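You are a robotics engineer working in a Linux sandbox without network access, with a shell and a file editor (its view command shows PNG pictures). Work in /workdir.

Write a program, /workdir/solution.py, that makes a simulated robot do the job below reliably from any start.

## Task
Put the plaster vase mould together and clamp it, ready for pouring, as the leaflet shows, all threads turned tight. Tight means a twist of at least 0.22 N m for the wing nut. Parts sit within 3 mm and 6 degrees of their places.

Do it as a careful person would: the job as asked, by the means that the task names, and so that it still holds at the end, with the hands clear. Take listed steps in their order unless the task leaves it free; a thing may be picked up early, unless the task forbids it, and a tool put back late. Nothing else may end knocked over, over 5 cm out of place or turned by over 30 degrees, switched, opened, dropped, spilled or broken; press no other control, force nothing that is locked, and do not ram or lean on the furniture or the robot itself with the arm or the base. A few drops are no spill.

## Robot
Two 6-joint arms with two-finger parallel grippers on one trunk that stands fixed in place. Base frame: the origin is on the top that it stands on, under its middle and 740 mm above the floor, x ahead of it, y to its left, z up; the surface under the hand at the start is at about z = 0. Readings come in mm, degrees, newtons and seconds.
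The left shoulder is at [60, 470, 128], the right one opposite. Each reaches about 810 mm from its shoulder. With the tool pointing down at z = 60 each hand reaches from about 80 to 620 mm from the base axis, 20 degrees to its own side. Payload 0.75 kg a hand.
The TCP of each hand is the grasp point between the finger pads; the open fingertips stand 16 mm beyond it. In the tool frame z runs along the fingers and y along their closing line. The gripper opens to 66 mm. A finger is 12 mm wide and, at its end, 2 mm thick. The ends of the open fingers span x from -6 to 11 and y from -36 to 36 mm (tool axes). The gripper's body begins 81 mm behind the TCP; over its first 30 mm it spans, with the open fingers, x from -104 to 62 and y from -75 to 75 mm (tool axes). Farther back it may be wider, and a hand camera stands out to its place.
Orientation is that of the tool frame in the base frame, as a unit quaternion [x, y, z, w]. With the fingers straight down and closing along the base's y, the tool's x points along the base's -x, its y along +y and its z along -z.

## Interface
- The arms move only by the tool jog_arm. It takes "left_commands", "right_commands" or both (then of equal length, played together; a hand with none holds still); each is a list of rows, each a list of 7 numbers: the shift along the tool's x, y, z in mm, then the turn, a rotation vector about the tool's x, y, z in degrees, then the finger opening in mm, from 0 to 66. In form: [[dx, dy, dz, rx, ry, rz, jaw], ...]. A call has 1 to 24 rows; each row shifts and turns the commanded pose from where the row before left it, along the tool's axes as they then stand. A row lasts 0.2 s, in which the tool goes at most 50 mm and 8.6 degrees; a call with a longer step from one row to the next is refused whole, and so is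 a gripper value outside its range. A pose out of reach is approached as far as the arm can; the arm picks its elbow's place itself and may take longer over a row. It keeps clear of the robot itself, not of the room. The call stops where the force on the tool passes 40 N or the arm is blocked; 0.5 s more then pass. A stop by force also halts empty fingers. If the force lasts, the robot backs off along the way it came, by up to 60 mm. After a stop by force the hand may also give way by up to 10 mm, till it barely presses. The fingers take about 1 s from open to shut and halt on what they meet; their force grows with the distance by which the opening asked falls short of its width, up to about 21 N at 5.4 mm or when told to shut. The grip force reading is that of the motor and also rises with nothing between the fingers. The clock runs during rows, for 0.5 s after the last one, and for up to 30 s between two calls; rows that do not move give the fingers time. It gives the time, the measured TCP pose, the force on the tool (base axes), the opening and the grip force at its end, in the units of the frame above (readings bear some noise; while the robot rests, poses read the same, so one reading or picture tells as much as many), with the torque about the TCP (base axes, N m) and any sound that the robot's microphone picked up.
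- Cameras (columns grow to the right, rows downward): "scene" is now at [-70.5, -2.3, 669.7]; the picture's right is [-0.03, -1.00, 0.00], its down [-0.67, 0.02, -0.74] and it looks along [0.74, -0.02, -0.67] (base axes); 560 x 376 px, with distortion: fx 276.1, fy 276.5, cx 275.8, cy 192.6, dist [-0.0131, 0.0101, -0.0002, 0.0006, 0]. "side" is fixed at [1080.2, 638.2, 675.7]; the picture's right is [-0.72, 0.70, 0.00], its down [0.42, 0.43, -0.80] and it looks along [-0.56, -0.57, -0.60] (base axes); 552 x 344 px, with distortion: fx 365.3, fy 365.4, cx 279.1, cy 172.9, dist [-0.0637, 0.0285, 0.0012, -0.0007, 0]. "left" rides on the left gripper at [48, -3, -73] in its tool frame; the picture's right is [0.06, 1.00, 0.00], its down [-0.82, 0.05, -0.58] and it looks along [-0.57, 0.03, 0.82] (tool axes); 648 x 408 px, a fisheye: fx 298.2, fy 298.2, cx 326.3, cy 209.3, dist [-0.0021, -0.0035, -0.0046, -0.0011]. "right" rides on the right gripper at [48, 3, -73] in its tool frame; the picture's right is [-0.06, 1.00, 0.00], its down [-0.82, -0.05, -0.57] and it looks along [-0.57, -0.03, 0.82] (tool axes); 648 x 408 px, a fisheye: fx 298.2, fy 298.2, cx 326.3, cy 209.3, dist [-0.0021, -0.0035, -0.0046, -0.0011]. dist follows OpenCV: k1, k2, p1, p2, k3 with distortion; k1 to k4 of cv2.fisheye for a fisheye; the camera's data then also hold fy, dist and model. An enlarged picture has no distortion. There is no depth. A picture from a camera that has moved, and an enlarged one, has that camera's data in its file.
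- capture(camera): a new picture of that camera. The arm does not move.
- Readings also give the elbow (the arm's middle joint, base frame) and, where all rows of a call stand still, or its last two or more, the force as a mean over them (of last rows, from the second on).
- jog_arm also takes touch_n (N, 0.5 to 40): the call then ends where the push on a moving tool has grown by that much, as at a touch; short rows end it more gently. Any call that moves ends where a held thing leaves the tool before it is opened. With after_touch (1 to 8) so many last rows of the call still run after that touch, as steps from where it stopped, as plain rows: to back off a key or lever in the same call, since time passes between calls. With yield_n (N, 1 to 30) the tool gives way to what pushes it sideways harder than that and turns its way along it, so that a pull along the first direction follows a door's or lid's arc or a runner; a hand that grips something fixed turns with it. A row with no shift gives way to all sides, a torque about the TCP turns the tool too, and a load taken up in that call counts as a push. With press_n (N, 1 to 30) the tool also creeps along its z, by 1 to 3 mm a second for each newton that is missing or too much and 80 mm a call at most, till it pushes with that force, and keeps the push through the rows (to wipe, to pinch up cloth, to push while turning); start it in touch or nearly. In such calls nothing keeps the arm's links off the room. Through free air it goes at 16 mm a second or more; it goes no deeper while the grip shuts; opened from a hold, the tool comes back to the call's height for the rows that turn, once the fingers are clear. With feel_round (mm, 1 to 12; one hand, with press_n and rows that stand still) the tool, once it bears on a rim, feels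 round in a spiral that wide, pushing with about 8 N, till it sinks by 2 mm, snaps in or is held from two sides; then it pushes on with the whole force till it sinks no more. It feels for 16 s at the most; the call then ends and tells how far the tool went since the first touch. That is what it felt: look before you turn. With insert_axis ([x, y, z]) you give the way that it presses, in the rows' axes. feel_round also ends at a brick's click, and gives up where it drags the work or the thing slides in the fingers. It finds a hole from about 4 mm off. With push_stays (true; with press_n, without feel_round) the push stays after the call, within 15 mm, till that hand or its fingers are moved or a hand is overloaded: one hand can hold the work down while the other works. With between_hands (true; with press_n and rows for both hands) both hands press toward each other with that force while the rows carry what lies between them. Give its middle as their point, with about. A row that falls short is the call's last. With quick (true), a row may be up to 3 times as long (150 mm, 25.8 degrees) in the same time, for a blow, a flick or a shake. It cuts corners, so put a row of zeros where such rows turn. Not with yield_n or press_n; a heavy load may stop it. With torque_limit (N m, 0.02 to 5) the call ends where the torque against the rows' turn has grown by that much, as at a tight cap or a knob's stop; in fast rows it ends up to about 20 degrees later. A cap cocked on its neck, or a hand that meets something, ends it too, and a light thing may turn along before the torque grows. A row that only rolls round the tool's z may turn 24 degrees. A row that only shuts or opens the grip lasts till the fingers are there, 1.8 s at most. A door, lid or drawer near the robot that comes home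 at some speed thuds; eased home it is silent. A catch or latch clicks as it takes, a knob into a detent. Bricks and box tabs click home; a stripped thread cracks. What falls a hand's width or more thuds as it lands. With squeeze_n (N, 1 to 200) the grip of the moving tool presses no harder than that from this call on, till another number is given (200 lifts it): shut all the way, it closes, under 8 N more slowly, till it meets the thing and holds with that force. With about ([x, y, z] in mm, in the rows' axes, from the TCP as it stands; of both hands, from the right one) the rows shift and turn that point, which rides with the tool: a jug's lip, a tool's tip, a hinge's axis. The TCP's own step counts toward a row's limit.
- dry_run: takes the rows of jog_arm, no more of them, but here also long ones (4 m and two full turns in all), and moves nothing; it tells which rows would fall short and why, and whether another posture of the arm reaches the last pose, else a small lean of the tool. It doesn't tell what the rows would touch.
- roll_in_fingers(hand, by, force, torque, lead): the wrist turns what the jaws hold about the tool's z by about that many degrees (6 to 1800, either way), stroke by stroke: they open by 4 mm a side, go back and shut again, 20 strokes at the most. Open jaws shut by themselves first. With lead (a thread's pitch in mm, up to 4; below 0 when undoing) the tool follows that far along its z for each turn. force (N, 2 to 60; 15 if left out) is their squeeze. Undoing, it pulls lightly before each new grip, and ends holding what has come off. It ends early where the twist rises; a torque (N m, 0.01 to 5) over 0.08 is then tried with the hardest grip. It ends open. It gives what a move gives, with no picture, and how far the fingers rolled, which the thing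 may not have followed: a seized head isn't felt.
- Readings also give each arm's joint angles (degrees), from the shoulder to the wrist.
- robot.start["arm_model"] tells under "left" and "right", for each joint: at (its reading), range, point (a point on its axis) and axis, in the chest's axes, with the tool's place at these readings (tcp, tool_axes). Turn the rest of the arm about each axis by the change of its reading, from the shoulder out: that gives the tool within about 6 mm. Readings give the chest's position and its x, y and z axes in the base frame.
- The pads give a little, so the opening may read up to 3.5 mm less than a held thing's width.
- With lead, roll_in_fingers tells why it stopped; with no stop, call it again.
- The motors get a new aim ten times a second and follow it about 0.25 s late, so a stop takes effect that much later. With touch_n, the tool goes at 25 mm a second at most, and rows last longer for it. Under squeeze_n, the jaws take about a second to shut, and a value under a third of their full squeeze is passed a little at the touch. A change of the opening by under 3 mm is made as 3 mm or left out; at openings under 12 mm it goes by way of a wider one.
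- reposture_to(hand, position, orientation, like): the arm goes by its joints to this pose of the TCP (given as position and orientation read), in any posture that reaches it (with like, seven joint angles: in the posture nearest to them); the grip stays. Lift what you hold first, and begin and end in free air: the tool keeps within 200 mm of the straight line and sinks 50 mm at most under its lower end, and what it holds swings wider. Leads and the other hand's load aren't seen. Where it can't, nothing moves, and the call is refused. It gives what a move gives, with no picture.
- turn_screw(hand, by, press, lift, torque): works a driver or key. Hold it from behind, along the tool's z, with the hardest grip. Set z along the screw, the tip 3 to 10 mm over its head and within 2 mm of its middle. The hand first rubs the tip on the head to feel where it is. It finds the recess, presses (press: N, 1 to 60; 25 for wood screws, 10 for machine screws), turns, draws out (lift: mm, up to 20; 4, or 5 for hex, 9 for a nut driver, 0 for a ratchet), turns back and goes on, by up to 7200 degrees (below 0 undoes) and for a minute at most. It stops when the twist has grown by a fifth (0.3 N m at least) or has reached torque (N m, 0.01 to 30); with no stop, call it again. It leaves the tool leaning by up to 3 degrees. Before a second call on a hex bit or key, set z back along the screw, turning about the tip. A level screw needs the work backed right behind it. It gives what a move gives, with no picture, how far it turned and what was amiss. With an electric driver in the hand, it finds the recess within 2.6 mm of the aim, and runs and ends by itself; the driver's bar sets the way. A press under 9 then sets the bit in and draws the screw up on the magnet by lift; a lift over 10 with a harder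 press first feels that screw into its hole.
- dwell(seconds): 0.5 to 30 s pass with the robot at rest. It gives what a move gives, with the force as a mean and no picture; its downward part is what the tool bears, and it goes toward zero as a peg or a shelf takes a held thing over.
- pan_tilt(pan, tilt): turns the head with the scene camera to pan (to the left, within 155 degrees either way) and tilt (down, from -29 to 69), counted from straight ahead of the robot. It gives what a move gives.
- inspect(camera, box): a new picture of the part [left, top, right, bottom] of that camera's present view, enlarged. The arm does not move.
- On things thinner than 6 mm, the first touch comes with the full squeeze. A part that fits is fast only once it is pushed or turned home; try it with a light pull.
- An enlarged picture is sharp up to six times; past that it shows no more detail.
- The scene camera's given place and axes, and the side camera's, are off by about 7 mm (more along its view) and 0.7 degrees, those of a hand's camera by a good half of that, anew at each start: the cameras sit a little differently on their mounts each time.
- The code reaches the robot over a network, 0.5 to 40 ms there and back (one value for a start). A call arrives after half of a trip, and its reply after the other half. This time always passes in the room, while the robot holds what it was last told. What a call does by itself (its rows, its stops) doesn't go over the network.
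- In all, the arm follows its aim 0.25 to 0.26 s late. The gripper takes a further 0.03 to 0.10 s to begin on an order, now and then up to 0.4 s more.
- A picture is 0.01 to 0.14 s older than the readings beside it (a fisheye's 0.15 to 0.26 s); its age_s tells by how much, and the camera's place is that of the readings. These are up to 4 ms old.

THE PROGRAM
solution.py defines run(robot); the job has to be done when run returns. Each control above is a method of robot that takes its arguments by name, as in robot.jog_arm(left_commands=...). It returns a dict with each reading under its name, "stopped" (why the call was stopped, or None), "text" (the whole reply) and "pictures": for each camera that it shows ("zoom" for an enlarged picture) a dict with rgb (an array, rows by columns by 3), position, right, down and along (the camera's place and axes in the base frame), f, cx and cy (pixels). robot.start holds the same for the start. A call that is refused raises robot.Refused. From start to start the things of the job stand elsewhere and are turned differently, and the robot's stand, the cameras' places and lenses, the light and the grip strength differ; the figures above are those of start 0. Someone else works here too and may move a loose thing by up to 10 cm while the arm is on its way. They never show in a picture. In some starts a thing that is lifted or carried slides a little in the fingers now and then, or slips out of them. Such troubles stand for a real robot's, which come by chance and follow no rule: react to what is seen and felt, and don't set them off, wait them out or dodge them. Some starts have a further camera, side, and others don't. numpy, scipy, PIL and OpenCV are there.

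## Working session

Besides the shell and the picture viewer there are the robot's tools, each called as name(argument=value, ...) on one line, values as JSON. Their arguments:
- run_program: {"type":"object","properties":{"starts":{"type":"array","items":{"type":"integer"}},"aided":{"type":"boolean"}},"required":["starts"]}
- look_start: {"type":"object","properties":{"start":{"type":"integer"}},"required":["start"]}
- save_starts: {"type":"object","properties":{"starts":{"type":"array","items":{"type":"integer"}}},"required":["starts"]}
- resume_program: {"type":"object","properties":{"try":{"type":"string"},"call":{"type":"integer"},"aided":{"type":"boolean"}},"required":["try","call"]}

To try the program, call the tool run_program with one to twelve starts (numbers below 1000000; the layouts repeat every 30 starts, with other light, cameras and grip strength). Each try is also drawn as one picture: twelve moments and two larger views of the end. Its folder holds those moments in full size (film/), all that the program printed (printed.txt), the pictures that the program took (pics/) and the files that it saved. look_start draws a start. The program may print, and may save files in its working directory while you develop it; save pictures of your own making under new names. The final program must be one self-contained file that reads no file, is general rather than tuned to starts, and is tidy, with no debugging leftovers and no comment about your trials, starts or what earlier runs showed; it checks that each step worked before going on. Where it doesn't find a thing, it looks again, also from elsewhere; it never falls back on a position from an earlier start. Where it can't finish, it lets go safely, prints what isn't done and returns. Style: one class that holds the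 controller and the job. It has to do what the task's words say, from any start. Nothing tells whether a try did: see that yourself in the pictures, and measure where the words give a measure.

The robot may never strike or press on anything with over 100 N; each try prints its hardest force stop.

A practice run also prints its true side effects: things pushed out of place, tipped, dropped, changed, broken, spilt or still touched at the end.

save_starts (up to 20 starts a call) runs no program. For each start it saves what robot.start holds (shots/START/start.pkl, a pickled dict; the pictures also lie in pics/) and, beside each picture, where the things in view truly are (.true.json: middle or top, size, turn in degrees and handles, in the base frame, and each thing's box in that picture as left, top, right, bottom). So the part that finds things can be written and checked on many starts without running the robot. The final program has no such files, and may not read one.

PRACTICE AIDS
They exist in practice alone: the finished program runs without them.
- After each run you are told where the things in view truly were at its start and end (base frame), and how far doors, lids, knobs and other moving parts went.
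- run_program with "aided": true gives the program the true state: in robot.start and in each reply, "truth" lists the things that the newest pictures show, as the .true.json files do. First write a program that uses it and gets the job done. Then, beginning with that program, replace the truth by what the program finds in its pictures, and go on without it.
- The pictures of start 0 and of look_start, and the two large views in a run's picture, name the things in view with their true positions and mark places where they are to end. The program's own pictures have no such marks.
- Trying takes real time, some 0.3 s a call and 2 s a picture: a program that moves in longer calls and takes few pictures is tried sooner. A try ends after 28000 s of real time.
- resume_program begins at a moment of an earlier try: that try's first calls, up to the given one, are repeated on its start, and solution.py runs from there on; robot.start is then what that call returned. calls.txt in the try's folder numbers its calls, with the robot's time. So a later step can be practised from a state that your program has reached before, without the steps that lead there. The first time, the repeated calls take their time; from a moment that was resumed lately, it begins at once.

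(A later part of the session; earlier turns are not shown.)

```bash
cd /workdir && cat src/60_job.py src/62_handle.py
```

```text
# ---------------------------------------------------------------- the job

class Trouble(Exception):
    """A step has not gone as it should."""


class MouldJob:
    """Drives the two arms and puts the mould together."""

    DEAD_BAND = rad([0.32, 0.7, 0.45, 0.14, 0.15, 0.36])
    NOTICEABLE = rad([0.035, 0.035, 0.045, 0.1, 0.08, 0.2])
    ORDER = ["side"] * 4 + ["hoop", "collar", "yoke", "nut", "nut", "funnel"]

    def __init__(self, robot):
        self.robot = robot
        self.arms = [Record(hand=hand, zeros=np.zeros(6), stand=np.eye(4), errors=None, load=None, grip=None, jaw=60.0,
                            way=np.zeros(6), drift=np.zeros(6)) for hand in HANDS]
        self.lenses = {name: Record(f=picture["f"], centre=np.array([picture["cx"], picture["cy"]]), size=np.array(picture["rgb"].shape[1::-1]))
                       for name, picture in robot.start["pictures"].items()}
        self.fixtures, self.loose, self.seated = [], [], []
        self.board = self.base = self.scene = None
        self.note(robot.start)

    # ------------------------------------------------------------ moving

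    def note(self, reply):
        for arm in self.arms:
            if arm.hand + "_position" in reply:
                arm.q, arm.opening = read_joints(reply, arm.hand), reply[arm.hand + "_opening"]
                arm.moment = np.array(reply[arm.hand + "_moment"])
        return reply

    def call(self, control, **arguments):
        return self.note(getattr(self.robot, control)(**arguments))

    def tool(self, arm):
        return true_links(arm, arm.q)[2]

    def take_charge(self, arm):
        """Makes the arm's present pose its commanded one."""
        arm.aim = tool_at(arm.hand, arm.q)
        self.call("reposture_to", hand=arm.hand, position=arm.aim[:3, 3].tolist(),
                  orientation=Rotation.from_matrix(arm.aim[:3, :3]).as_quat().tolist())
        arm.wanted, arm.way = arm.q.copy(), np.zeros(6)

    def rows_to(self, arm, q):
        """Rows that bring the soft joints to rest at q: each is led by its friction and held up against its sag."""
        moving = np.abs(q - arm.wanted) > self.NOTICEABLE
        arm.way[moving], arm.wanted[moving] = np.sign(q - arm.wanted)[moving], q[moving]
        aim = tool_at(arm.hand, arm.wanted - sag(arm.hand, arm.wanted) + arm.drift + arm.way * self.DEAD_BAND)
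        poses = [between(arm.aim, aim, part) for part in np.linspace(0, 1, steps_between(arm.aim, aim, 48, 8.4) + 1)]
        steps, arm.aim = [inv(a) @ b for a, b in zip(poses, poses[1:])], aim
        return [[*step[:3, 3].tolist(), *np.degrees(rotvec(step[:3, :3])).tolist(), arm.jaw] for step in steps]

    def jog(self, arm, rows, **options):
        """Plays rows; gives the reason if they were stopped."""
        for k in range(0, len(rows), 24):
            stopped = self.call("jog_arm", **{arm.hand + "_commands": rows[k:k + 24]}, **options)["stopped"]
            if stopped:
                arm.aim, arm.wanted, arm.way = tool_at(arm.hand, arm.q), arm.q.copy(), np.zeros(6)
                return stopped
        return None

    def follow(self, arm, path, free=True):
        """Goes through postures. In free air, what is missing at the end corrects the lead of the joints that moved."""
        start = arm.wanted.copy()
        stopped = self.jog(arm, [row for q in [*path, path[-1]] for row in self.rows_to(arm, q)])
        if stopped:
            raise Trouble(f"the {arm.hand} arm was stopped: {stopped}")
        if free:
            short = np.clip(arm.wanted - arm.q, -0.02, 0.02) * (arm.wanted != start)
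            arm.drift, arm.wanted = arm.drift + 0.5 * short, arm.wanted - short

    def glide(self, arm, *goals, stride=8, free=True):
        """Takes the tool along straight lines."""
        path, here = [arm.wanted], true_links(arm, arm.wanted)[2]
        for goal in goals:
            path, here = [*path, *line(arm, here, goal, path[-1], stride)], goal
        self.follow(arm, path[1:], free)

    def settle(self, arm, goal, within=1.0, point=(3, 0, 10)):
        """Comes to a pose in stages, each of which corrects the one before, till a point of the tool is there."""
        first = true_links(arm, arm.wanted)[2]
        for part in (0.5, 0.8, 1, 1, 1, 1, 1):
            self.glide(arm, between(first, goal, part), stride=6)
            if part == 1 and norm((apply(self.tool(arm), point) - apply(goal, point)) * (1, 1, 0.5)) < within:
                break

    def press(self, arm, goal, depth, sway):
        """Lowers the tool to a pose and leans on it; a swaying part finds its seat."""
        circles = [(sway * np.sin(part * np.pi) * np.array([np.cos(angle), np.sin(angle), 0]) - UP * depth * min(0.4 + part, 1))
                   for part, angle in zip(np.linspace(0, 1, 17), np.arange(17) * np.pi / 3)]
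        self.glide(arm, *[shifted(goal, shift) for shift in circles], stride=3.5, free=False)

    def travel(self, arm, goal):
        """Takes the tool over everything to a pose."""
        self.follow(arm, route(arm, within_reach(arm, goal), self.ground(arm.load), 0 if arm.errors is not None else 30))

    def set_jaw(self, arm, opening, **options):
        arm.jaw = float(opening)
        self.jog(arm, [[0, 0, 0, 0, 0, 0, arm.jaw]] * 2, **options)

    def park(self, arm):
        """Takes an arm out of the head camera's view."""
        goal = pointing(arm.hand, np.array([300, np.sign(SHOULDER[arm.hand][1]) * 640, 230]))
        if norm(tool_at(arm.hand, arm.q)[:3, 3] - goal[:3, 3]) > 60:
            if self.board is None:
                self.follow(arm, np.linspace(arm.q, joints_for(arm.hand, goal), 20)[1:])
            else:
                self.travel(arm, goal)

    # ------------------------------------------------------------ looking

    def things(self, *without):
        every = [*self.fixtures, *([self.base] if self.base else []), *self.seated, *self.loose]
        return [thing for thing in every if not any(thing is other for other in without)]

    def ground(self, *without):
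        return terrain(self.things(*without))

    def bodies(self, *without):
        """What may hide a thing."""
        return [(MESH[thing.kind], thing.pose) for thing in self.things(*without) if thing.kind != "board"]

    def mould(self):
        """The mesh of the base with the parts that sit on it."""
        return mesh(*[placed(inv(self.base.pose) @ thing.pose, (MESH[thing.kind].points, MESH[thing.kind].faces))
                      for thing in (self.base, *self.seated)])

    def move_base(self, T):
        for thing in self.seated:
            thing.pose = T @ inv(self.base.pose) @ thing.pose
        self.base.pose = T

    def overview(self):
        """The table as the head's camera sees it, put together from enlarged pictures."""
        for arm in self.arms:
            self.park(arm)
        if self.scene is None:
            self.call("pan_tilt", pan=0, tilt=52)
            whole = view_of(self.call("capture", camera="scene")["pictures"]["scene"])
            corners = project(whole, np.array([(x, y, z) for x in (170, 680) for y in (-570, 560) for z in (0, 90)]))
            low, high, tile = np.maximum(corners.min(0), 0), np.minimum(corners.max(0), whole.size), np.array([140, 94])
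            xs, ys = map(np.linspace, low, high - tile, np.ceil((high - low - 6) / (tile - 6)).astype(int))
            self.scene = Record(pose=whole.pose, boxes=[[int(x), int(y), int(x + tile[0]), int(y + tile[1])] for x in xs for y in ys])
        view = view_of(stitched([self.call("inspect", camera="scene", box=box)["pictures"]["zoom"] for box in self.scene.boxes]))
        view.pose = self.scene.pose
        view.grey = np.median(view.rgb[patch(view, (330, -280, 11), (580, 280, 12)) > 0], axis=0)
        return view

    def find_fixtures(self, view):
        """Finds the board, which also levels the camera, and the leaflet."""
        guesses = [yawed(0, (455, y, 0)) for y in range(-150, 151, 50)]
        board = wide_fit(view, "board", guesses, (20, 20, 12, 0.02, 0.02, 0.03)).pose
        lever = np.eye(6)
        lever[:3, 3:] = np.cross(np.eye(3), board[:3, 3] - view.pose[:3, 3]).T
        doubt, H = np.diag(np.square([7, 7, 7, 0.012, 0.012, 0.012])), lever[2:5]
        tilt = offset(yawed(yaw_of(board), (*board[:2, 3], 0)), board)[2:5]
        camera = nudged(view.pose, doubt @ H.T @ np.linalg.solve(H @ doubt @ H.T + np.diag(np.square([0.3, 5e-4, 5e-4])), tilt))
        board = camera @ inv(view.pose) @ board
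        view.pose = self.scene.pose = camera
        self.board = yawed(yaw_of(board), (*board[:2, 3], 0))
        guesses = [yawed(rad(a), (x, y, 0)) for a in (-3, 0, 3) for x in range(140, 201, 10) for y in range(-180, 181, 60)]
        leaflet = wide_fit(view, "leaflet", guesses, (10, 20, 0.5, 0.002, 0.002, 0.03)).pose
        self.fixtures = [Record(kind="board", pose=self.board), Record(kind="fittings", pose=self.board), Record(kind="leaflet", pose=leaflet)]

    def survey(self):
        """Brings the places of all loose things up to date from the head's camera."""
        view = self.overview()
        if self.board is None:
            self.find_fixtures(view)
        eye, fittings = view.pose[:3, 3], self.fixtures[1]
        for thing in list(self.loose):
            found = locate(view, thing.kind, [thing.pose], 8, self.bodies(thing, fittings), 0.1, 1)
            if found.score < SEEN and found.share > 0.25:
                self.loose = [other for other in self.loose if other is not thing]
            elif found.score > SEEN and norm(offset(found.pose, thing.pose)[:3]) > 8:
                thing.pose = grounded(eye, thing.kind, found.pose, self.board)
        for kind, count in COUNT.items():
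            missing = count - sum(thing.kind == kind for thing in self.things())
            others = self.bodies(*[fittings] * (kind in ("yoke", "funnel")))
            for T in search(view, kind, missing, self.board, others) if missing else []:
                T = grounded(eye, kind, T, self.board)
                thing = Record(kind=kind, pose=unrolled(T) if kind == "nut" else T)
                if kind == "base":
                    self.base = thing
                else:
                    self.loose.append(thing)

    def look(self, arm, points):
        """A picture of some points from the hand's camera."""
        camera, lens = camera_at(arm, arm.q), self.lenses[arm.hand]
        seen = apply(inv(camera), points)
        pixels = lens.centre + lens.f * unit(seen[:, :2]) * np.arctan2(norm(seen[:, :2], axis=1), seen[:, 2])[:, None]
        most = np.minimum(lens.f * np.array([0.8, 0.64]), lens.size / 2 - 8)
        low, high = np.clip([pixels.min(0) - 12, pixels.max(0) + 12], lens.centre - most, lens.centre + most)
        half = np.clip((high - low) / 2, lens.f * np.arctan(65 / norm(seen, axis=1).mean()), most)
        middle = np.clip((low + high) / 2, lens.centre - most + half, lens.centre + most - half)
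        low, high = middle - half, middle + half
        view = view_of(self.call("inspect", camera=arm.hand, box=np.r_[low, high].astype(int).tolist())["pictures"]["zoom"])
        view.pose, view.blockers = camera, [(hand_mesh(arm.opening), self.tool(arm))]
        return view

    def look_at(self, arm, thing, margin):
        corners = np.array([(x, y, 0) for x in (-margin, margin) for y in (-margin, margin)])
        return self.look(arm, (apply(thing.pose, MESH[thing.kind].points)[:, None] + corners).reshape(-1, 3))

    def measure_mount(self, arm):
        """Finds where the hand's camera sits, from how it sees the fingers."""
        self.set_jaw(arm, 40)
        lens = self.lenses[arm.hand]
        box = np.r_[lens.centre - lens.f * np.array([0.59, 0.27]), lens.centre + lens.f * np.array([0.59, 0.48])]
        view = view_of(self.call("inspect", camera=arm.hand, box=box.astype(int).tolist())["pictures"]["zoom"])
        view.pose = inv(tool_at(arm.hand, arm.q)) @ view.pose
        fingers = fingers_mesh(arm.opening)
        guesses = slide(around(view, np.zeros(3), 45, 2), fingers, [raised(np.eye(4), z) for z in range(-12, 13, 4)], 20, keep=3)
        best = max((fit([view], fingers, T, (8, 8, 10, 0.002, 0.002, 0.006), spans=(30, 20, 12, 8, 5, 3), prior=np.eye(4))
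                    for T in guesses), key=lambda found: found.score)
        arm.mount = arm.plain_mount = inv(best.pose) @ view.pose if best.score > SEEN else view.pose

    def calibrate(self, arm):
        """Learns the errors of an arm's readings by looking at the base from the most telling postures."""
        base, sightings, arm.jaw = self.base.pose, [], 66.0
        errors, doubt = solve_errors(arm, sightings, base)
        options = list(viewpoints(arm, apply(base, (0, 0, 45)), (230, 360), self.ground()))

        def news(q):
            J = sight_error(arm, errors, q, inv(camera_at(arm, q)) @ base, base)[1]
            return np.linalg.slogdet(SIGHT_NOISE + J @ doubt @ J.T)[1] - 0.15 * np.abs(q - arm.q).sum()

        for _ in range(min(9, len(options))):
            self.travel(arm, true_links(arm, options.pop(np.argmax([news(q) for q in options])))[2])
            self.call("dwell", seconds=0.5)
            reach = (50, 30, 15)[min(len(sightings), 2)]
            view = self.look_at(arm, self.base, 0.6 * reach)
            guesses = [raised(base, z * reach) @ yawed(rad(a)) for z in (-0.4, 0, 0.4) for a in (-5, 0, 5)]
            found = locate(view, "base", guesses, reach, self.bodies(self.base), 0.1, 5)
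            if found.score > SEEN:
                sightings.append((arm.q, inv(view.pose) @ found.pose, np.linalg.inv(found.certainty) + SIGHT_NOISE))
                errors, doubt = solve_errors(arm, sightings, base)
                vars(arm).update(vars(with_errors(arm, errors)))
            if len(sightings) == 5:
                arm.errors = errors
                return
        raise Trouble(f"the {arm.hand} hand's camera doesn't find the base")

    def find_near(self, arm, thing, reach):
        """Corrects a loose thing's pose from the hand's camera; gives the pose as that camera sees it."""
        view = self.look_at(arm, thing, reach)
        middle = pose(None, apply(thing.pose, MESH[thing.kind].middle))
        nut, turn = thing.kind == "nut", {"nut": 15, "side": 7}.get(thing.kind, 3)
        variants = [thing.pose @ yawed(rad(a)) for a in (-20, 0, 20)] if nut else [raised(thing.pose, z) for z in (-4, 0, 4)]
        guesses = [middle @ yawed(rad(a)) @ inv(middle) @ T for T in variants for a in (-turn, 0, turn)]
        found = locate(view, thing.kind, guesses, reach, self.bodies(thing, self.fixtures[1]), 0.2 if nut else 0.03)
        if found.score < NEAR_SEEN:
            raise Trouble(f"the {thing.kind} isn't where it was")
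        thing.pose = grounded(view.pose[:3, 3], thing.kind, found.pose, self.board)
        if nut:
            thing.pose, found.pose = unrolled(thing.pose), unrolled(found.pose)
        return found.pose

    def find_held(self, arm, view):
        """Finds how the thing in a hand lies between the fingers; it may have slid or turned there."""
        thing, tool = arm.load, self.tool(arm)
        pads, others = tool @ pose(None, (3, 0, 10)), self.bodies(thing)
        changes = [np.eye(4), raised(np.eye(4), 3), raised(np.eye(4), 6)]
        changes += [pose(rot(axis, rad(sign * turn))) for turn in (9, 18, 30, 45) for sign in (1, -1)
                    for axis in ("yzx" if thing.kind == "nut" else "y")]
        best = Record(score=0.0)
        for change in changes:
            guess = pads @ change @ inv(pads) @ tool @ inv(arm.grip.tool)
            found = track(view, MESH[thing.kind], guess, (3, 3, 3, 0.1, 0.1, 0.1), others)
            best = max(best, found, key=lambda found: found.score)
            if best.score > (0.68 if thing.kind == "nut" else SEEN):
                break
        if best.score < NEAR_SEEN:
            raise Trouble(f"the {thing.kind} isn't seen in the hand")
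        thing.pose, arm.grip.tool = best.pose, inv(best.pose) @ tool

    def held_points(self, arm):
        return apply(self.tool(arm) @ inv(arm.grip.tool), MESH[arm.load.kind].points)

    def find_mould(self, view):
        """The base's pose as a hand's camera sees it."""
        spread = (3, 3, 2, 0.008, 0.008, 0.02)
        found = track(view, MESH["base"], self.base.pose, spread, self.bodies(self.base), 600)
        whole = fit([view], self.mould(), found.pose, spread, self.bodies(self.base, *self.seated), (8, 5, 3), self.base.pose, 600)
        if max(found.score * min(found.share / 0.08, 1), whole.score) < NEAR_SEEN:
            raise Trouble("the mould isn't where it was")
        return whole.pose

    def check_over_mould(self, arm):
        """Measures the thing in the hand and the mould in one picture; gives the base's pose."""
        self.call("dwell", seconds=0.5)
        view = self.look(arm, np.vstack([self.held_points(arm), apply(self.base.pose, MESH["base"].points)]))
        self.find_held(arm, view)
        return self.find_mould(view)

    # ------------------------------------------------------------ handling

    def reach_for(self, thing, choose):
        """Brings a hand over a thing, as the move that choose gives asks; gives the move and the tool's pose for the grip."""
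        move = None
        for _ in range(4):
            move = move or choose()
            if move is None:
                raise Trouble(f"no hand can take the {thing.kind} where it has to go")
            arm, before = move.arm, thing.pose
            for other in self.arms:
                if other is not arm:
                    self.park(other)
            arm.jaw = 66.0
            self.travel(arm, backed(thing.pose @ move.grip.tool, STAND_OFF))
            self.call("dwell", seconds=0.5)
            seen = self.find_near(arm, thing, 20)
            tools, ground = np.array([before, thing.pose]) @ move.grip.tool, self.ground(thing)
            costs = strain(arm, tools) + room_costs(arm, tools, move.grip.opening, ground)
            if not costs[1] < costs[0] + 2.5:
                move = None
            elif norm(offset(tools[1], tools[0]) * (1, 1, 1, 50, 50, 50)) < 20:
                return move, seen @ move.grip.tool
        raise Trouble(f"the {thing.kind} can't be taken")

    def grasp(self, arm, goal, grip):
        arm.jaw = float(grip.opening)
        self.settle(arm, backed(goal, 20), 2.5)
        self.settle(arm, goal, 1.5)
        self.set_jaw(arm, 0)
        if not -4.5 < arm.opening - grip.width < 4 or arm.opening < 0.8:
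            self.let_go(arm, grip.opening)
            raise Trouble("the fingers have not closed on the thing")

    def pick(self, thing, goals):
        """Lifts a thing with the hand and the grip that suit its way to the goals."""
        move, goal = self.reach_for(thing, lambda: next_move(self.arms, thing.kind, thing.pose, goals, self.ground(thing), self.board))
        arm = move.arm
        self.grasp(arm, goal, move.grip)
        arm.load, arm.grip = thing, move.grip
        self.glide(arm, raised(goal, 25), stride=6, free=False)
        self.call("dwell", seconds=0.5)
        self.find_held(arm, self.look(arm, self.held_points(arm)))
        return arm

    def let_go(self, arm, opening):
        """Eases off, opens the fingers and draws back."""
        arm.wanted, arm.way = arm.q.copy(), np.zeros(6)
        self.follow(arm, [arm.wanted.copy()], free=False)
        self.set_jaw(arm, opening)
        arm.load = None
        self.glide(arm, backed(self.tool(arm), STAND_OFF))

    def set_down(self, arm, target):
        """Puts what a hand holds on the board."""
        thing = arm.load
        self.travel(arm, raised(target, 25) @ arm.grip.tool)
        self.call("dwell", seconds=0.5)
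        self.find_held(arm, self.look(arm, self.held_points(arm)))
        self.settle(arm, raised(target, 7) @ arm.grip.tool, 1.5)
        self.glide(arm, raised(target, -3.5) @ arm.grip.tool, stride=3, free=False)
        thing.pose = target
        self.let_go(arm, arm.grip.opening)

    def seat(self, arm, target):
        """Lowers the part in a hand into its seat and checks that it sits there."""
        thing, place = arm.load, inv(self.base.pose) @ target
        hover, entry = (place @ pose(None, shift) for shift in APPROACH[thing.kind])
        self.travel(arm, self.base.pose @ hover @ arm.grip.tool)
        for _ in range(4):
            base = self.check_over_mould(arm)
            point = apply(inv(arm.grip.tool), MESH[thing.kind].middle * (1, 1, 0))
            self.settle(arm, base @ entry @ arm.grip.tool, 0.9, point)
            self.press(arm, base @ place @ arm.grip.tool, 7, 1.5)
            base = self.check_over_mould(arm)
            if misfit(thing.kind, thing.pose, base @ place) < 1:
                break
            self.glide(arm, base @ entry @ arm.grip.tool, base @ hover @ arm.grip.tool, stride=4)
        else:
            raise Trouble(f"the {thing.kind} doesn't go into its seat")
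        self.let_go(arm, arm.grip.opening)
        self.call("dwell", seconds=0.5)
        view = self.look(arm, np.vstack([apply(thing.pose, MESH[thing.kind].points), apply(base, MESH["base"].points)]))
        base = self.find_mould(view)
        found = track(view, MESH[thing.kind], base @ place, (2, 2, 2, 0.04, 0.04, 0.04), self.bodies(thing))
        if found.score < NEAR_SEEN or misfit(thing.kind, found.pose, base @ place) > 1:
            raise Trouble(f"the {thing.kind} doesn't sit right")
        thing.pose = self.base.pose @ place
        self.loose = [other for other in self.loose if other is not thing]
        self.seated.append(thing)

    def fit_part(self, kind):
        """Takes the handiest loose part of a kind into the mould, by way of the board if need be."""
        goals = seats_for(kind, self.base.pose, self.seated)
        moves = [(next_move(self.arms, kind, thing.pose, goals, self.ground(thing), self.board), thing)
                 for thing in self.loose if thing.kind == kind]
        if not any(move for move, _ in moves):
            raise Trouble(f"no {kind} is within reach")
        thing = min((pair for pair in moves if pair[0]), key=lambda pair: pair[0].cost)[1]
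        for _ in range(6):
            arm = self.pick(thing, goals)
            move = next_move(self.arms, kind, thing.pose, goals, self.ground(thing), self.board, arm)
            if move is None:
                raise Trouble(f"the {kind} lies badly in the hand")
            if move.last:
                return self.seat(arm, move.target)
            self.set_down(arm, move.target)
        raise Trouble(f"the {kind} doesn't come right")
```

```bash
cd /workdir && cat src/40_vision.py src/57_calibration.py
```

```text
# ---------------------------------------------------------------- pictures

def view_of(picture):
    """An enlarged picture with its camera, whose pose takes camera axes to the base frame."""
    u, _, v = np.linalg.svd(np.c_[picture["right"], picture["down"], picture["along"]])
    rgb = cv2.GaussianBlur(np.asarray(picture["rgb"], np.float32), (0, 0), 0.8)
    size = np.array(rgb.shape[1::-1])
    return Record(pose=pose(u @ v, picture["position"]), rgb=rgb, size=size, frame=np.array([(0, 0), size - 1]),
                  f=np.array([picture["f"], picture.get("fy", picture["f"])]), centre=np.array([picture["cx"], picture["cy"]]),
                  blockers=[], edges={})


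def stitched(tiles):
    """One picture from enlarged pictures that were taken from the same place."""
    f = tiles[0]["f"]
    corners = np.array([(np.array([[0, 0], tile["rgb"].shape[1::-1]]) - 0.5 - (tile["cx"], tile["cy"])) * f / tile["f"]
                        for tile in tiles])
    centre = -0.5 - corners[:, 0].min(0)
    size = tuple((corners[:, 1].max(0) + centre).astype(int).tolist())
    total, weight = 0, 1e-6
    for tile in tiles:
        k = f / tile["f"]
        warp = np.array([[k, 0, centre[0] - k * tile["cx"]], [0, k, centre[1] - k * tile["cy"]]])
        ramp = np.minimum.outer(*[np.minimum(np.arange(n) + 0.1, np.arange(n)[::-1] + 0.1) for n in tile["rgb"].shape[:2]])
        ramp = cv2.warpAffine(ramp.astype(np.float32), warp, size)[..., None]
        total = total + ramp * cv2.warpAffine(tile["rgb"], warp, size, flags=cv2.INTER_CUBIC, borderMode=cv2.BORDER_REPLICATE)
        weight = weight + ramp
    return {**tiles[0], "rgb": total / weight, "cx": centre[0], "cy": centre[1]}


def project(view, points):
    """Pixels of points in the base frame."""
    p = (points - view.pose[:3, 3]) @ view.pose[:3, :3]
    return p[..., :2] / np.maximum(p[..., 2:], 1.0) * view.f + view.centre


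def on_plane(view, pixels, z):
    """Where the rays through pixels meet the height z."""
    flat = (np.asarray(pixels, float) - view.centre) / view.f
    rays = np.concatenate([flat, np.ones_like(flat[..., :1])], axis=-1) @ view.pose[:3, :3].T
    return view.pose[:3, 3] + rays * (z - view.pose[2, 3]) / np.minimum(rays[..., 2:], -1e-3)


def in_view(view, pixels, margin=2):
    low, high = np.maximum(view.frame[0], 0), np.minimum(view.frame[1], view.size - 1)
    return np.all((pixels >= low + margin) & (pixels <= high - margin), axis=-1)


def sample(image, pixels):
    """Bilinear values of an image at a two-dimensional array of pixels."""
    return cv2.remap(image, pixels.astype(np.float32), None, cv2.INTER_LINEAR, borderMode=cv2.BORDER_REPLICATE)


def hidden(eye, points, bodies, slack=1.0):
    """Which points are hidden from the eye by bodies, a list of (mesh, pose)."""
    rays = points - eye
    reach = norm(rays, axis=1)
    rays = (rays / reach[:, None]).astype(np.float32)
    result = np.zeros(len(points), bool)
    for body, T in bodies:
        middle = apply(T, body.middle) - eye
        near = np.flatnonzero(~result & (norm(np.cross(rays, middle), axis=1) < body.radius))
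        if not len(near):
            continue
        corners = (apply(T, body.points) - eye)[body.faces]
        normals = body.normals @ T[:3, :3].T
        height = np.sum(normals * corners[:, 0], axis=1)
        front = height < 0
        corners, normals, height = corners[front], normals[front], height[front]
        inside = np.ones((len(near), len(corners)), bool)
        for i in range(3):
            inside &= rays[near] @ np.cross(corners[:, i], corners[:, i - 2]).T.astype(np.float32) <= 0
        ray, face = np.nonzero(inside)
        depth = height[face] / np.minimum(np.sum(rays[near[ray]] * normals[face], axis=1), -1e-9)
        result[near[ray[depth < reach[near[ray]] - slack]]] = True
    return result


def edge_points(view, body, T, others=(), count=260):
    """Evenly spread points on the edges that show: (points, their edges' directions, whether on the outline)."""
    eye = view.pose[:3, 3]
    facing = np.sum(body.normals * (apply(inv(T), eye) - body.points[body.faces[:, 0]]), axis=1) > 0
    a, b = facing[body.pairs].T
    chosen = np.flatnonzero((a != b) | (body.sharp & a))
    ends = body.points[body.edges[chosen]]
    pixels = np.clip(project(view, apply(T, ends)), -0.3 * view.size, 1.3 * view.size)
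    run = np.r_[0, np.cumsum(norm(pixels[:, 1] - pixels[:, 0], axis=1) + 1e-6)]
    spots = np.arange(0.5, count) * run[-1] / count
    k = np.searchsorted(run, spots) - 1
    part = ((spots - run[k]) / (run[k + 1] - run[k]))[:, None]
    points = ends[k, 0] * (1 - part) + ends[k, 1] * part
    along = unit(ends[k, 1] - ends[k, 0])
    world = apply(T, points)
    keep = in_view(view, project(view, world), 4) & (apply(inv(view.pose), world)[:, 2] > 10)
    keep[keep] = ~hidden(eye, world[keep], [(body, T), *others, *view.blockers], 2.5)
    return Record(points=points[keep], along=along[keep], outline=(a != b)[chosen][k][keep],
                  edge=chosen[k][keep], part=part[keep], share=keep.mean())


def edge_frames(view, T, found):
    """Pixels of edge points and the unit normals of their edges in the picture."""
    pixels = project(view, apply(T, found.points))
    tangents = unit(project(view, apply(T, found.points + 0.2 * found.along)) - pixels)
    return pixels, np.c_[-tangents[:, 1], tangents[:, 0]]


def nearest_steps(view, pixels, normals, span):
    """For each pixel: the distance along its normal to the likeliest step in colour, and a weight for it."""
    steps = np.arange(-span - 2, span + 3)
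    line = pixels[:, None] + steps[None, :, None] * normals[:, None]
    side = np.c_[normals[:, 1], -normals[:, 0]][:, None]
    profile = sum(sample(view.rgb, line + k * side) for k in (-2, -1, 0, 1, 2)) / 5
    slope = norm(profile[:, 2:] - profile[:, :-2], axis=2)
    left, mid, right = slope[:, :-2], slope[:, 1:-1], slope[:, 2:]
    strength = np.where((mid >= left) & (mid > right), mid / (profile[:, 2:-2].mean(2) + 20), 0)
    merit = strength / (strength + 0.15) * np.exp(-(steps[2:-2] / span) ** 2)
    best = (np.arange(len(pixels)), merit.argmax(1))
    fine = 0.5 * (left - right)[best] / np.minimum((left - 2 * mid + right)[best], -1e-6)
    return steps[2:-2][best[1]] + np.clip(fine, -0.5, 0.5), np.clip((strength[best] - 0.02) / 0.1, 0, 1)


def pixel_motion(view, T, points, normals):
    """How far each edge point moves along its normal for each component of a nudge of T."""
    world = apply(T, points)
    here = project(view, world)
    pull = np.stack([np.sum((project(view, world + 0.1 * e) - here) * normals, axis=1) / 0.1 for e in np.eye(3)], 1)
    return np.c_[pull, np.cross(world - T[:3, 3], pull)]


def fit(views, body, T, spread, others=(), spans=(12, 8, 5, 3, 2), prior=None, count=260):
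    """Moves the pose T until the body's edges lie on those in the views.

    spread is how far (mm, radians) the six parts of a nudge may be expected to take the pose from prior.
    Gives the pose, the share of visible edge that was matched, and the share of edge that is visible.
    """
    prior = T if prior is None else prior
    stiffness = np.diag(1 / np.asarray(spread, float) ** 2)
    result = Record(pose=T, score=0.0, share=0.0, certainty=stiffness)
    for span in spans:
        rows, gaps, weights, shares = [], [], [], []
        for view in views:
            found = edge_points(view, body, T, others, count)
            if len(found.points) > 8:
                pixels, normals = edge_frames(view, T, found)
                gap, weight = nearest_steps(view, pixels, normals, span)
                rows.append(pixel_motion(view, T, found.points, normals))
                gaps.append(gap)
                weights.append(weight)
                shares.append(found.share)
        if not rows:
            return Record(pose=T, score=0.0, share=0.0, certainty=stiffness)
        J, gap, weight = np.vstack(rows), np.concatenate(gaps), np.concatenate(weights)
        step, away = np.zeros(6), offset(T, prior)
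        for scale in np.geomspace(span, max(span / 4, 0.7), 6):
            w = weight / (1 + ((gap - J @ step) / scale) ** 2) ** 2 / (3 * max(scale, 1.0) ** 2) * 260 / count
            certainty = J.T @ (J * w[:, None]) + stiffness
            step = np.linalg.solve(certainty, J.T @ (w * gap) - stiffness @ away)
        T = nudged(T, step)
        score = np.mean(np.sqrt(weight) * np.exp(-((gap - J @ step) / 1.5) ** 2))
        result = Record(pose=T, score=score, share=max(shares), certainty=certainty)
    return result


def edge_maps(view, blur):
    """For eight directions of the normal: how near each pixel lies to an edge that runs that way."""
    if blur not in view.edges:
        gx, gy = (cv2.Sobel(np.log(np.maximum(view.rgb, 0) + 20), cv2.CV_32F, *d, scale=0.25) for d in ((1, 0), (0, 1)))
        xx, yy, xy = (gx * gx).sum(2), (gy * gy).sum(2), (gx * gy).sum(2)
        strength = np.clip((np.sqrt(xx + yy) - 0.04) / 0.15, 0, 1)
        angle = 0.5 * np.arctan2(2 * xy, xx - yy)
        disc = cv2.getStructuringElement(cv2.MORPH_ELLIPSE, (blur | 1, blur | 1))
        maps = []
        for k in range(8):
            spread = cv2.GaussianBlur(cv2.dilate(strength * np.cos(angle - k * np.pi / 8) ** 8, disc), (0, 0), blur / 2)
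            maps.append(spread - 0.6 * cv2.blur(spread, (8 * blur, 8 * blur)))
        view.edges[blur] = np.array(maps)
    return view.edges[blur]


def slide(view, body, guesses, reach, others=(), keep=4, blur=5):
    """Slides each guessed pose level over the view by up to reach (mm); the best placings, best first."""
    maps, results = edge_maps(view, blur), []
    for T in guesses:
        found = edge_points(view, body, T, others, 140)
        if len(found.points) < 20:
            continue
        pixels, normals = edge_frames(view, T, found)
        bins = np.round(np.arctan2(normals[:, 1], normals[:, 0]) * 8 / np.pi).astype(int) % 8
        world = apply(T, found.points)
        motion = np.stack([project(view, world + e) - pixels for e in np.eye(3)[:2]], 1)
        pitch = max(0.7 * blur / norm(motion, axis=2).mean(), reach / 22)
        grid = np.mgrid[-reach:reach + 1e-3:pitch, -reach:reach + 1e-3:pitch].reshape(2, -1).T
        grid = grid[norm(grid, axis=1) <= reach * 1.05]
        spots = np.clip(pixels[:, None] + grid @ motion, 0, view.size - 1).round().astype(int)
        score = maps[bins[:, None], spots[..., 1], spots[..., 0]].mean(0)
        results.append((score.max(), shifted(T, [*grid[score.argmax()], 0])))
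    results.sort(key=lambda r: -r[0])
    return [T for _, T in results[:keep]]



def silhouette(view, body, T):
    """Mask of the pixels that a body covers."""
    mask = np.zeros(view.rgb.shape[:2], np.uint8)
    points = apply(T, body.points)
    ahead = (apply(inv(view.pose), points)[:, 2] > 5)[body.faces].all(1)
    for corners in (np.clip(project(view, points), -2e4, 2e4) * 8).astype(np.int32)[body.faces[ahead]]:
        cv2.fillConvexPoly(mask, corners, 1, shift=3)
    return mask


# ---------------------------------------------------------------- calibration

# How far off these may be: the joints' zeros, the arm's stand, and the turn of the hand's camera about the fingertips.
ERROR_SPREAD = np.r_[rad([2, 2, 2, 2.5, 2.5, 2.5]), 12, 10, 6, rad([0.5, 0.5, 1.5, 0.5, 0.5, 0.5])]
SIGHT_NOISE = np.diag(np.r_[0.8, 0.8, 0.8, rad([0.3, 0.3, 0.2])] ** 2)


def with_errors(arm, errors):
    """The calibration of an arm that has these errors."""
    tips, level = pose(None, (3, 0, 12)), pose(None, SHOULDER[arm.hand])
    return Record(hand=arm.hand, zeros=errors[:6], stand=nudged(level, errors[6:12]) @ inv(level),
                  mount=nudged(tips, np.r_[0, 0, 0, errors[12:]]) @ inv(tips) @ arm.plain_mount)


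def camera_at(arm, q):
    return true_links(arm, q)[2] @ arm.mount


def sight_error(arm, errors, q, seen, base):
    """How far from its place the base appears when the camera sees it so, and how that changes with the errors."""
    miss = lambda e: offset(camera_at(with_errors(arm, e), q) @ seen, base)
    here = miss(errors)
    return here, np.array([(miss(errors + 0.01 * e) - here) * 100 for e in np.diag(ERROR_SPREAD)]).T / ERROR_SPREAD


def solve_errors(arm, sightings, base):
    """The errors that explain the sightings of the base best, and their covariance."""
    errors = np.zeros(len(ERROR_SPREAD))
    for _ in range(4):
        certainty = np.diag(ERROR_SPREAD ** -2)
        pull = certainty @ errors
        for q, seen, noise in sightings:
            miss, J = sight_error(arm, errors, q, seen, base)
            weighted = np.linalg.solve(noise, J).T
            certainty, pull = certainty + weighted @ J, pull + weighted @ miss
        errors = errors - np.linalg.solve(certainty, pull)
    return errors, np.linalg.inv(certainty)


def viewpoints(arm, point, distances, ground, count=40):
    """Easy postures, well above everything, from which the hand's camera looks at a point."""
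    random = np.random.default_rng(0)
    rolls, leans = turns(2, random.uniform(-np.pi, np.pi, 3000)), Rotation.from_rotvec(random.normal(0, (0.45, 0.45, 0), (3000, 3)))
    tools = pose(DOWNWARD) @ rolls
    tools[:, :3, :3] = leans.as_matrix() @ tools[:, :3, :3]
    aims = apply(arm.mount, np.outer(random.uniform(*distances, 3000), (0, -0.15, 1)))
    tools[:, :3, 3] = point - np.einsum("nij,nj->ni", tools[:, :3, :3], aims)
    tools = tools[strain(arm, tools) < 2.5]
    q = true_joints(arm, tools)
    clear = crowding(ground, spread_over(tools, np.vstack([TIPS[0], PALM])), (36, 45, 1)) + arm_crowding(arm, q, 60, ground) == 0
    return q[clear][:count]
```

```bash
cd /workdir && cat src/45_find.py dev/base.py dev/t9.py dev/t6.py tools/mk.sh tools/lib.py
```

```text
# ---------------------------------------------------------------- finding things

TABLE = np.array([[120.0, -580.0], [650.0, 580.0]])
SEEN, NEAR_SEEN = 0.55, 0.4


def scale_at(view, point):
    """Pixels to the millimetre at a point."""
    return view.f[0] / max(apply(inv(view.pose), point)[2], 10)


def around(view, point, radius, scale):
    """The part of a view that lies round a point, resampled to a scale."""
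    k = min(scale / scale_at(view, point), 2.0)
    half = int(1.25 * radius * scale_at(view, point) * k) + 12
    shift = half - project(view, point) * k
    rgb = cv2.GaussianBlur(view.rgb, (0, 0), 0.5 / k) if k < 0.7 else view.rgb
    rgb = cv2.warpAffine(rgb, np.c_[np.eye(2) * k, shift], (2 * half, 2 * half), borderMode=cv2.BORDER_REPLICATE)
    return Record(pose=view.pose, rgb=rgb, size=np.array([2 * half] * 2), f=view.f * k, centre=view.centre * k + shift,
                  frame=view.frame * k + shift, blockers=view.blockers, edges={})


def by_its_marks(view, T, others):
    """A collar's pose, turned so that its four dark marks lie where the view shows them."""
    angles = rad(np.arange(-45, 315, 1.5))
    points = apply(T, [arc(radius, z, angles) for radius, z in ((48.8, 4), (48.8, 9), (48.8, 14), (47.9, COLLAR_HEIGHT))])
    pixels, wall = project(view, points), mesh(tube(20.6, 47, COLLAR_HEIGHT))
    shown = in_view(view, pixels) & ~hidden(view.pose[:3, 3], points.reshape(-1, 3), [(wall, T), *others, *view.blockers]).reshape(4, -1)
    bright = np.log(np.maximum(sample(view.rgb, pixels).mean(2), 0) + 10)
    dip = np.maximum(np.minimum(np.roll(bright, 4, 1), np.roll(bright, -4, 1)) - bright, 0) * shown
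    dip = sum(np.roll(dip.reshape(-1, 60).sum(0), k) for k in (-1, 0, 1))
    return T @ yawed(angles[dip.argmax()])


def locate(view, kind, guesses, reach, others=(), tilt=0.1, keep=4):
    """The best fit of a thing within reach (mm) of one of the guessed poses."""
    body = MESH[kind]
    middles = np.array([apply(T, body.middle) for T in guesses])
    small = around(view, middles.mean(0), body.radius + reach + np.ptp(middles, axis=0).max() / 2, 2 / (body.radius / 25) ** 0.5)
    spread = (8, 8, 5, tilt, tilt, 0.2)
    fits = [fit([small], body, T, spread, others, (9, 6, 4, 3), count=160) for T in slide(small, body, guesses, reach, others, keep)]
    if not fits:
        return Record(pose=guesses[0], score=0.0, share=0.0)
    best = max(fits, key=lambda found: found.score)
    if kind == "collar":
        best.pose = by_its_marks(view, best.pose, others)
    first = int(np.clip(3 * view.f[0] / small.f[0], 3, 12))
    return fit([view], body, best.pose, spread, others, (first, (first + 3) // 2, 3))


def tinted(view, kind):
    """Mask of the pixels that have a kind's colour."""
    r, g, b = np.moveaxis(np.log((view.rgb + 3) / (view.grey + 3)), 2, 0)
    return np.all([(low < v) & (v < high) for v, (low, high) in zip((r - g, g - b, g), TINT[kind])], axis=0).astype(np.uint8)


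def patch(view, low, high):
    """Mask of a box on the table."""
    return silhouette(view, mesh(block(low, high)), np.eye(4))


def floor_under(board, point):
    return BOARD_TOP if np.all(np.abs(apply(inv(board), point)[:2]) < BOARD_HALF) else 0.0


def resting(kind, R, point, floor):
    """The pose of a thing that is turned by R, has its middle over a point and lies on a floor."""
    T = pose(R, point - R @ MESH[kind].middle)
    return raised(T, floor - apply(T, MESH[kind].points)[:, 2].min())


def ways_to_lie(view, kind, pixel, board):
    """Poses in which a thing would show its colour at a pixel: a list for each way that it can lie."""
    ways = []
    for k, R in enumerate(RESTS[kind]):
        height = np.ptp(MESH[kind].points @ R[2]) * {"base": 0.05, "side": 0.8}.get(kind, 0.5)
        floor = floor_under(board, on_plane(view, pixel, BOARD_TOP + height)) + (12 if kind == "yoke" and not k else 0)
        point = on_plane(view, pixel, floor + height)
        period = PERIOD[kind] if abs(R[2, 2]) > 0.9 else 360
        step = {"base": 8, "yoke": 8, "hoop": 12, "collar": 90}.get(kind, 20)
        ways.append([resting(kind, rot("z", rad(a)) @ R, point, floor) for a in range(0, max(period, 1), step)])
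    return ways


def search(view, kind, count, board, others):
    """Up to count things of a kind that the view shows besides the other bodies."""
    body, found = MESH[kind], []
    colour = tinted(view, kind)
    left = cv2.morphologyEx(colour, cv2.MORPH_OPEN, np.ones((3, 3))) & patch(view, (*TABLE[0], 0), (*TABLE[1], 90 if kind == "side" else 30))
    for other in [*others, *view.blockers]:
        left &= 1 - cv2.dilate(silhouette(view, *other), np.ones((5, 5)))
    for _ in range(count + 5):
        gap = int(body.radius * 0.2 * scale_at(view, on_plane(view, view.size / 2, 0))) | 1
        _, labels = cv2.connectedComponents(cv2.dilate(left, np.ones((gap, gap))))
        labels *= left
        if len(found) == count or not labels.any():
            break
        blob = (labels == np.bincount(labels.ravel())[1:].argmax() + 1).astype(np.uint8)
        pixels = np.argwhere(blob)[:, ::-1]
        scale = scale_at(view, on_plane(view, pixels.mean(0), 30))
        if len(pixels) < 0.06 * (body.radius * scale) ** 2:
            break
        middle = pixels.mean(0)
        if kind == "side":
            middle = np.argwhere((depth := cv2.blur(blob.astype(np.float32), (int(30 * scale),) * 2)) == depth.max())[0, ::-1]
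        bodies = [*others, *[(body, T) for T in found]]
        best = Record(score=0.0)
        for guesses in ways_to_lie(view, kind, middle, board):
            tried = locate(view, kind, guesses, min(0.8 * body.radius, 45), bodies, 0.25 if kind == "nut" else 0.05)
            mask = silhouette(view, body, tried.pose)
            near = np.sum(blob & mask) / min(len(pixels), 0.25 * mask.sum() + 1)
            tried.score *= min(1.0, near + 0.3) * min(1.0, tried.share / 0.3)
            if tried.score > best.score:
                best = tried
            if best.score > 0.78:
                break
        if best.score > SEEN:
            found.append(best.pose)
            left &= 1 - cv2.dilate(silhouette(view, body, best.pose), np.ones((7, 7)))
        else:
            left &= 1 - blob
    return found


def wide_fit(view, kind, guesses, spread):
    """Fits a big, flat thing: first so that it covers most of its colour, then to that colour's outline."""
    body = MESH[kind]
    mask = cv2.morphologyEx(tinted(view, kind), cv2.MORPH_CLOSE, np.ones((7, 7))).astype(np.float32)
    plain = Record(**{**vars(view), "rgb": cv2.GaussianBlur(np.dstack([60 + 120 * mask] * 3), (0, 0), 1.5)})
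    worth = lambda T: np.sum(mask[::2, ::2][silhouette(view, body, T)[::2, ::2] > 0] - 0.5)
    T = max(guesses, key=worth)
    for size in np.repeat([2, 1, 0.4], 4):
        T = max([T] + [nudged(T, sign * size * step) for step in np.diag(spread)[[0, 1, 5]] for sign in (1, -1)], key=worth)
    best = fit([plain], body, T, spread, spans=(20, 12, 8, 5), count=500)
    back = unit(T[:3, 3] - view.pose[:3, 3]) * spread[2]
    for _ in range(2):
        starts = [shifted(best.pose, k * back + (0, y, 0)) for k in (-1, 0, 1) for y in (-30, -15, -6, 0, 6, 15, 30)]
        best = max((fit([view], body, start, spread, spans=(6, 4, 3), count=400) for start in starts), key=lambda found: found.score)
    return best


def grounded(eye, kind, T, board):
    """A pose moved along the line of sight till the thing lies on its floor, and levelled if it nearly stands."""
    middle = apply(T, MESH[kind].middle)
    if lean_of(T) < rad(1.2 if kind == "base" else 7) and kind != "funnel":
        T = shifted(yawed(yaw_of(T)), middle - rot("z", yaw_of(T)) @ MESH[kind].middle)
    sight = unit(middle - eye)
    points = apply(T, MESH[kind].points)
    under = np.array([floor_under(board, point) for point in points])
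    gap = min((np.min(points[:, 2] - under) - rest for rest in {"yoke": (0, 12), "base": (2.9,)}.get(kind, (0,))), key=abs)
    return shifted(T, -sight * gap / sight[2]) if abs(gap) < (6 if kind in ("nut", "funnel") else 10) else T


def unrolled(T):
    """A lying nut's pose with its wings level, as it rolls freely on its boss."""
    if abs(T[2, 2]) > 0.7:
        return T
    return T @ yawed(wrapped(-np.arctan2(T[2, 0], T[2, 1]), np.pi))


def track(view, body, T, spread, others, count=300):
    """Fits a body that lies within a few millimetres of a pose."""
    scale = scale_at(view, apply(T, body.middle))
    spans = [max(int(reach * scale), 3) for reach in (5, 3.5, 2.5, 1.5, 1, 0.6)]
    return fit([view], body, T, spread, others, spans, count=count)


def misfit(kind, T, seat):
    """How far a part is from its seat; under 1 it sits."""
    middle = MESH[kind].middle
    shift, turn = apply(T, middle) - apply(seat, middle), rotvec(T[:3, :3] @ seat[:3, :3].T)
    return max(norm(shift[:2]) / 2.5, abs(shift[2]) / 2, norm(turn[:2]) / rad(3.5), abs(turn[2]) / rad(4.5) * (PERIOD[kind] > 0))


import pickle, time, base64, io
np.set_printoptions(precision=1, suppress=True, linewidth=200)
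SHOTS=[0]; VERBOSE=True
def deg(d): return np.r_[d[:3],np.degrees(d[3:])]
_fit=fit; _locate=locate
def shot(view,items,name):
    im=np.clip(view.rgb,0,255).astype(np.uint8)[...,::-1].copy()
    for b,T,others in items:
        e=edge_points(view,b,T,others,400)
        for p,o in zip(project(view,apply(T,e.points)),e.outline):
            cv2.circle(im,tuple(int(round(x*16)) for x in p),14,(0,255,0) if o else (255,0,255),-1,cv2.LINE_AA,4)
    cv2.imwrite(f'{name}.jpg',im,[cv2.IMWRITE_JPEG_QUALITY,88])
def traced(name,show=lambda *a,**k:''):
    old=getattr(MouldJob,name)
    def new(self,*a,**k):
        print(f'[{self.clock:.0f}] {name}',*[x.hand if hasattr(x,'hand') else x.kind if hasattr(x,'kind') else x if isinstance(x,(str,int)) else '' for x in a],flush=True)
        return old(self,*a,**k)
    setattr(MouldJob,name,new)
_note=MouldJob.note
def note(self,reply):
    self.clock=reply.get('clock',getattr(self,'clock',0)); self.calls=getattr(self,'calls',-1)+1; self.reply=reply
    if reply.get('stopped'): print('   STOPPED',reply['stopped'])
    for k in reply:
        if 'sound' in k or 'heard' in k:
            if reply[k]: print('   SOUND',reply[k])
    if 'truth' in reply: self.truth=reply['truth']
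    return _note(self,reply)
MouldJob.note=note
_look=MouldJob.look
def look(self,arm,points):
    v=_look(self,arm,points); SHOTS[0]+=1; v.n=SHOTS[0]; v.items=[]
    pickle.dump(dict(pic=self.reply['pictures']['zoom'],pose=v.pose,tool=self.tool(arm),opening=arm.opening,things=[(t.kind,t.pose) for t in self.things()],truth=getattr(self,'truth',None)),open(f'v{v.n:03d}.pkl','wb'))
    return v
MouldJob.look=look
def logged(view,body,T0,r,others):
    if hasattr(view,'n'):
        kind=next((k for k,m in MESH.items() if m is body),'mould')
        print(f'   v{view.n} {kind} score {r.score:.2f} share {r.share:.2f} moved {deg(offset(r.pose,T0))}',flush=True)
        view.items=[i for i in view.items if i[0] is not body]+[(body,r.pose,others)]; shot(view,view.items,f'v{view.n:03d}')
DEPTH=[0]
def locate(view,kind,guesses,reach,others=(),*a,**k):
    DEPTH[0]+=1; r=_locate(view,kind,guesses,reach,others,*a,**k); DEPTH[0]-=1
    logged(view,MESH[kind],guesses[len(guesses)//2],r,others); return r
def checkpoint(job,name):
    pickle.dump({k:v for k,v in vars(job).items() if k not in('robot','reply','truth')},open(f'cp_{name}.pkl','wb')); print(f'CHECKPOINT {name} call {job.calls}')
def restore(job,blob):
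    vars(job).update(pickle.loads(base64.b64decode(blob))); job.note(job.robot.start); job.calls-=1
_track=track
def track(view,body,T,spread,others,*a,**k):
    r=_track(view,body,T,spread,others,*a,**k)
    if r.score>getattr(view,'best',{}).get(id(body),0): view.best={**getattr(view,'best',{}),id(body):r.score+.03}; logged(view,body,T,r,others)
    return r
_misfit=misfit
def misfit(kind,T,seat):
    m=_misfit(kind,T,seat); M=pose(None,MESH[kind].middle); print(f'   misfit {m:.2f}',deg(offset(inv(seat@M)@T@M,np.eye(4)))); return m
_settle=MouldJob.settle
def settle(self,arm,goal,within=1,point=(3,0,10)):
    c=self.calls; _settle(self,arm,goal,within,point)
    if within<1.2 or self.calls-c>5: print(f'   settle {self.calls-c} calls, left',apply(self.tool(arm),point)-apply(goal,point))
MouldJob.settle=settle
_setjaw=MouldJob.set_jaw
def set_jaw(self,arm,o,**k):
    _setjaw(self,arm,o,**k)
    if o==0: print('   closed',arm.opening,self.reply[arm.hand+'_grasp_force'])
MouldJob.set_jaw=set_jaw
_next=next_move
def next_move(arms,kind,start,*a):
    t=time.time(); m=_next(arms,kind,start,*a)
    if len(a)<4 and m and time.time()-t<3 and not VERBOSE: return m
    print('   plan',kind,m and f'{m.arm.hand} cost {m.cost:.1f} n{m.count} lean {np.degrees(np.pi-lean_of(start@m.grip.tool)):.0f}/{np.degrees(np.pi-lean_of(m.target@m.grip.tool)):.0f} w{m.grip.width:.0f} at {m.grip.tool[:3,3]} to {m.target[:3,3]}',f'{time.time()-t:.1f}s'); return m
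def begin(robot):
    job=MouldJob(robot)
    if 'BLOB' in globals():
        restore(job,BLOB); return job
    for arm in job.arms: job.take_charge(arm)
    job.survey()
    for arm in job.arms:
        job.measure_mount(arm); job.calibrate(arm); job.park(arm)
    checkpoint(job,'cal'); return job
def true_of(job,word,near):
    c=[t for t in job.truth if t['name'].endswith(word)]
    t=min(c,key=lambda t:norm(np.array(t['centre'])-near)) if c else None
    return t and (t['centre'],t['yaw'],t.get('tilt'))
def seat(self,arm,target):
    thing=arm.load
    if thing.kind!='nut': return _seat(self,arm,target)
    place=inv(self.base.pose)@target
    q=true_joints(arm,target@arm.grip.tool); place=place@yawed(q[5]+rad(150))
    hover, entry = (place @ pose(None, shift) for shift in APPROACH['nut'])
    self.travel(arm, self.base.pose @ hover @ arm.grip.tool)
    checkpoint(self,'hover'); print('q',np.degrees(arm.q),'grip',arm.grip.tool)
    raise SystemExit
_seat=MouldJob.seat; MouldJob.seat=seat
def run(robot):
    job=begin(robot); job.fit_part('nut')
def run(robot):
    job=begin(robot)
    for k in range(len(job.seated),7):
        job.fit_part(job.ORDER[k]); checkpoint(job,k)
cd /workdir; cat src/*.py dev/base.py > solution.py
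if [ -n "$2" ]; then echo "BLOB='$(base64 -w0 $2)'" >> solution.py; fi
cat dev/$1.py >> solution.py; python3 -m py_compile solution.py
import glob, pickle, sys, json, os
sys.path.insert(0,'/workdir/tools')
from mont import mont
_src=''.join(open(f).read() for f in sorted(glob.glob('/workdir/src/*.py')))
open('/tmp/_lib_src.py','w').write(_src)
exec(compile(_src,'/tmp/_lib_src.py','exec'))
np.set_printoptions(precision=2, suppress=True, linewidth=200)
def draw(view, items, img=None, scale=1, others=()):
    im=cv2.resize(np.clip(view.rgb,0,255).astype(np.uint8)[...,::-1].copy(),None,fx=scale,fy=scale,interpolation=cv2.INTER_CUBIC) if img is None else img
    for k,(b,T) in enumerate(items):
        e=edge_points(view,b,T,others,500)
        for p,o in zip(project(view,apply(T,e.points)),e.outline):
            cv2.circle(im,tuple(int(round(((x+.5)*scale-.5)*16)) for x in p),12,(0,255,0) if o else (255,0,255),-1,cv2.LINE_AA,4)
    return im
def calib(make, P, names, obs, iters=8, spread=(30,30,30,.2,.2,.2), span=4, verbose=True):
    "joint fit of shape parameters and a pose per observation; obs: list of [view, T]"
    for it in range(iters):
        m=make(P); dm=[]
        for n in names:
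            Q=dict(P); Q[n]+=0.05; dm.append((make(Q).points-m.points)/0.05)
        N=len(names); H=np.zeros((N+6*len(obs),)*2); g=np.zeros(len(H)); sc=[]
        for k,o in enumerate(obs):
            v,T=o[:2]
            e=edge_points(v,m,T,(),900); px,nr=edge_frames(v,T,e); gap,w=nearest_steps(v,px,nr,span)
            J=pixel_motion(v,T,e.points,nr); ed=m.edges[e.edge]
            S=np.stack([np.sum(((d[ed[:,0]]*(1-e.part)+d[ed[:,1]]*e.part)@T[:3,:3].T)*J[:,:3],1) for d in dm],1)
            sc.append(np.mean(np.sqrt(w)*np.exp(-(gap/1.5)**2)))
            w=w/(1+(gap/(span/2.5))**2)**2
            A=np.c_[S,J]; ix=np.r_[np.arange(N),N+6*k+np.arange(6)]
            H[np.ix_(ix,ix)]+=A.T@(A*w[:,None]); g[ix]+=A.T@(w*gap)
        H+=np.diag(np.r_[np.ones(N)*3,np.tile(1/np.array(spread)**2,len(obs))])
        d=np.linalg.solve(H,g)
        for n,x in zip(names,d): P[n]+=x
        for k,o in enumerate(obs): o[1]=nudged(o[1],d[N+6*k:N+6*k+6])
    if verbose: print({n:round(float(P[n]),2) for n in names}, np.round(sc,2))
    return P
def rectify(view,T,u0,u1,v0,v1,s=6,grid=10):
    "picture of the plane z=0 of frame T"
    u,v=np.meshgrid(np.arange(u0,u1,1/s),np.arange(v1,v0,-1/s))
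    im=np.clip(sample(view.rgb,project(view,apply(T,np.dstack([u,v,0*u])))),0,255).astype(np.uint8)[...,::-1].copy()
    for x in np.arange(np.ceil(u0/grid)*grid,u1,grid):
        for y in np.arange(np.ceil(v0/grid)*grid,v1,grid):
            cv2.drawMarker(im,(int((x-u0)*s),int((v1-y)*s)),(0,0,255) if x==0 or y==0 else (255,0,0),0,5,1)
    return im
def load(s):
    return pickle.load(open(sorted(glob.glob(f'/workdir/runs/0[12][890]_start{s}/data.pkl'))[-1],'rb'))
def bgr(v): return np.clip(v.rgb,0,255).astype(np.uint8)[...,::-1].copy()
def true_things(truth):
    "kind -> list of (centre, yaw, tilt)"
    out={}
    for t in truth: out.setdefault(t['name'].split()[-1],[]).append((np.array(t['centre'],float),rad(t['yaw']),rad(t.get('tilt') or 0)))
    return out
def centred(m,R,c): 
    p=m.points@R.T; return pose(R,np.array(c)-(p.min(0)+p.max(0))/2)
```

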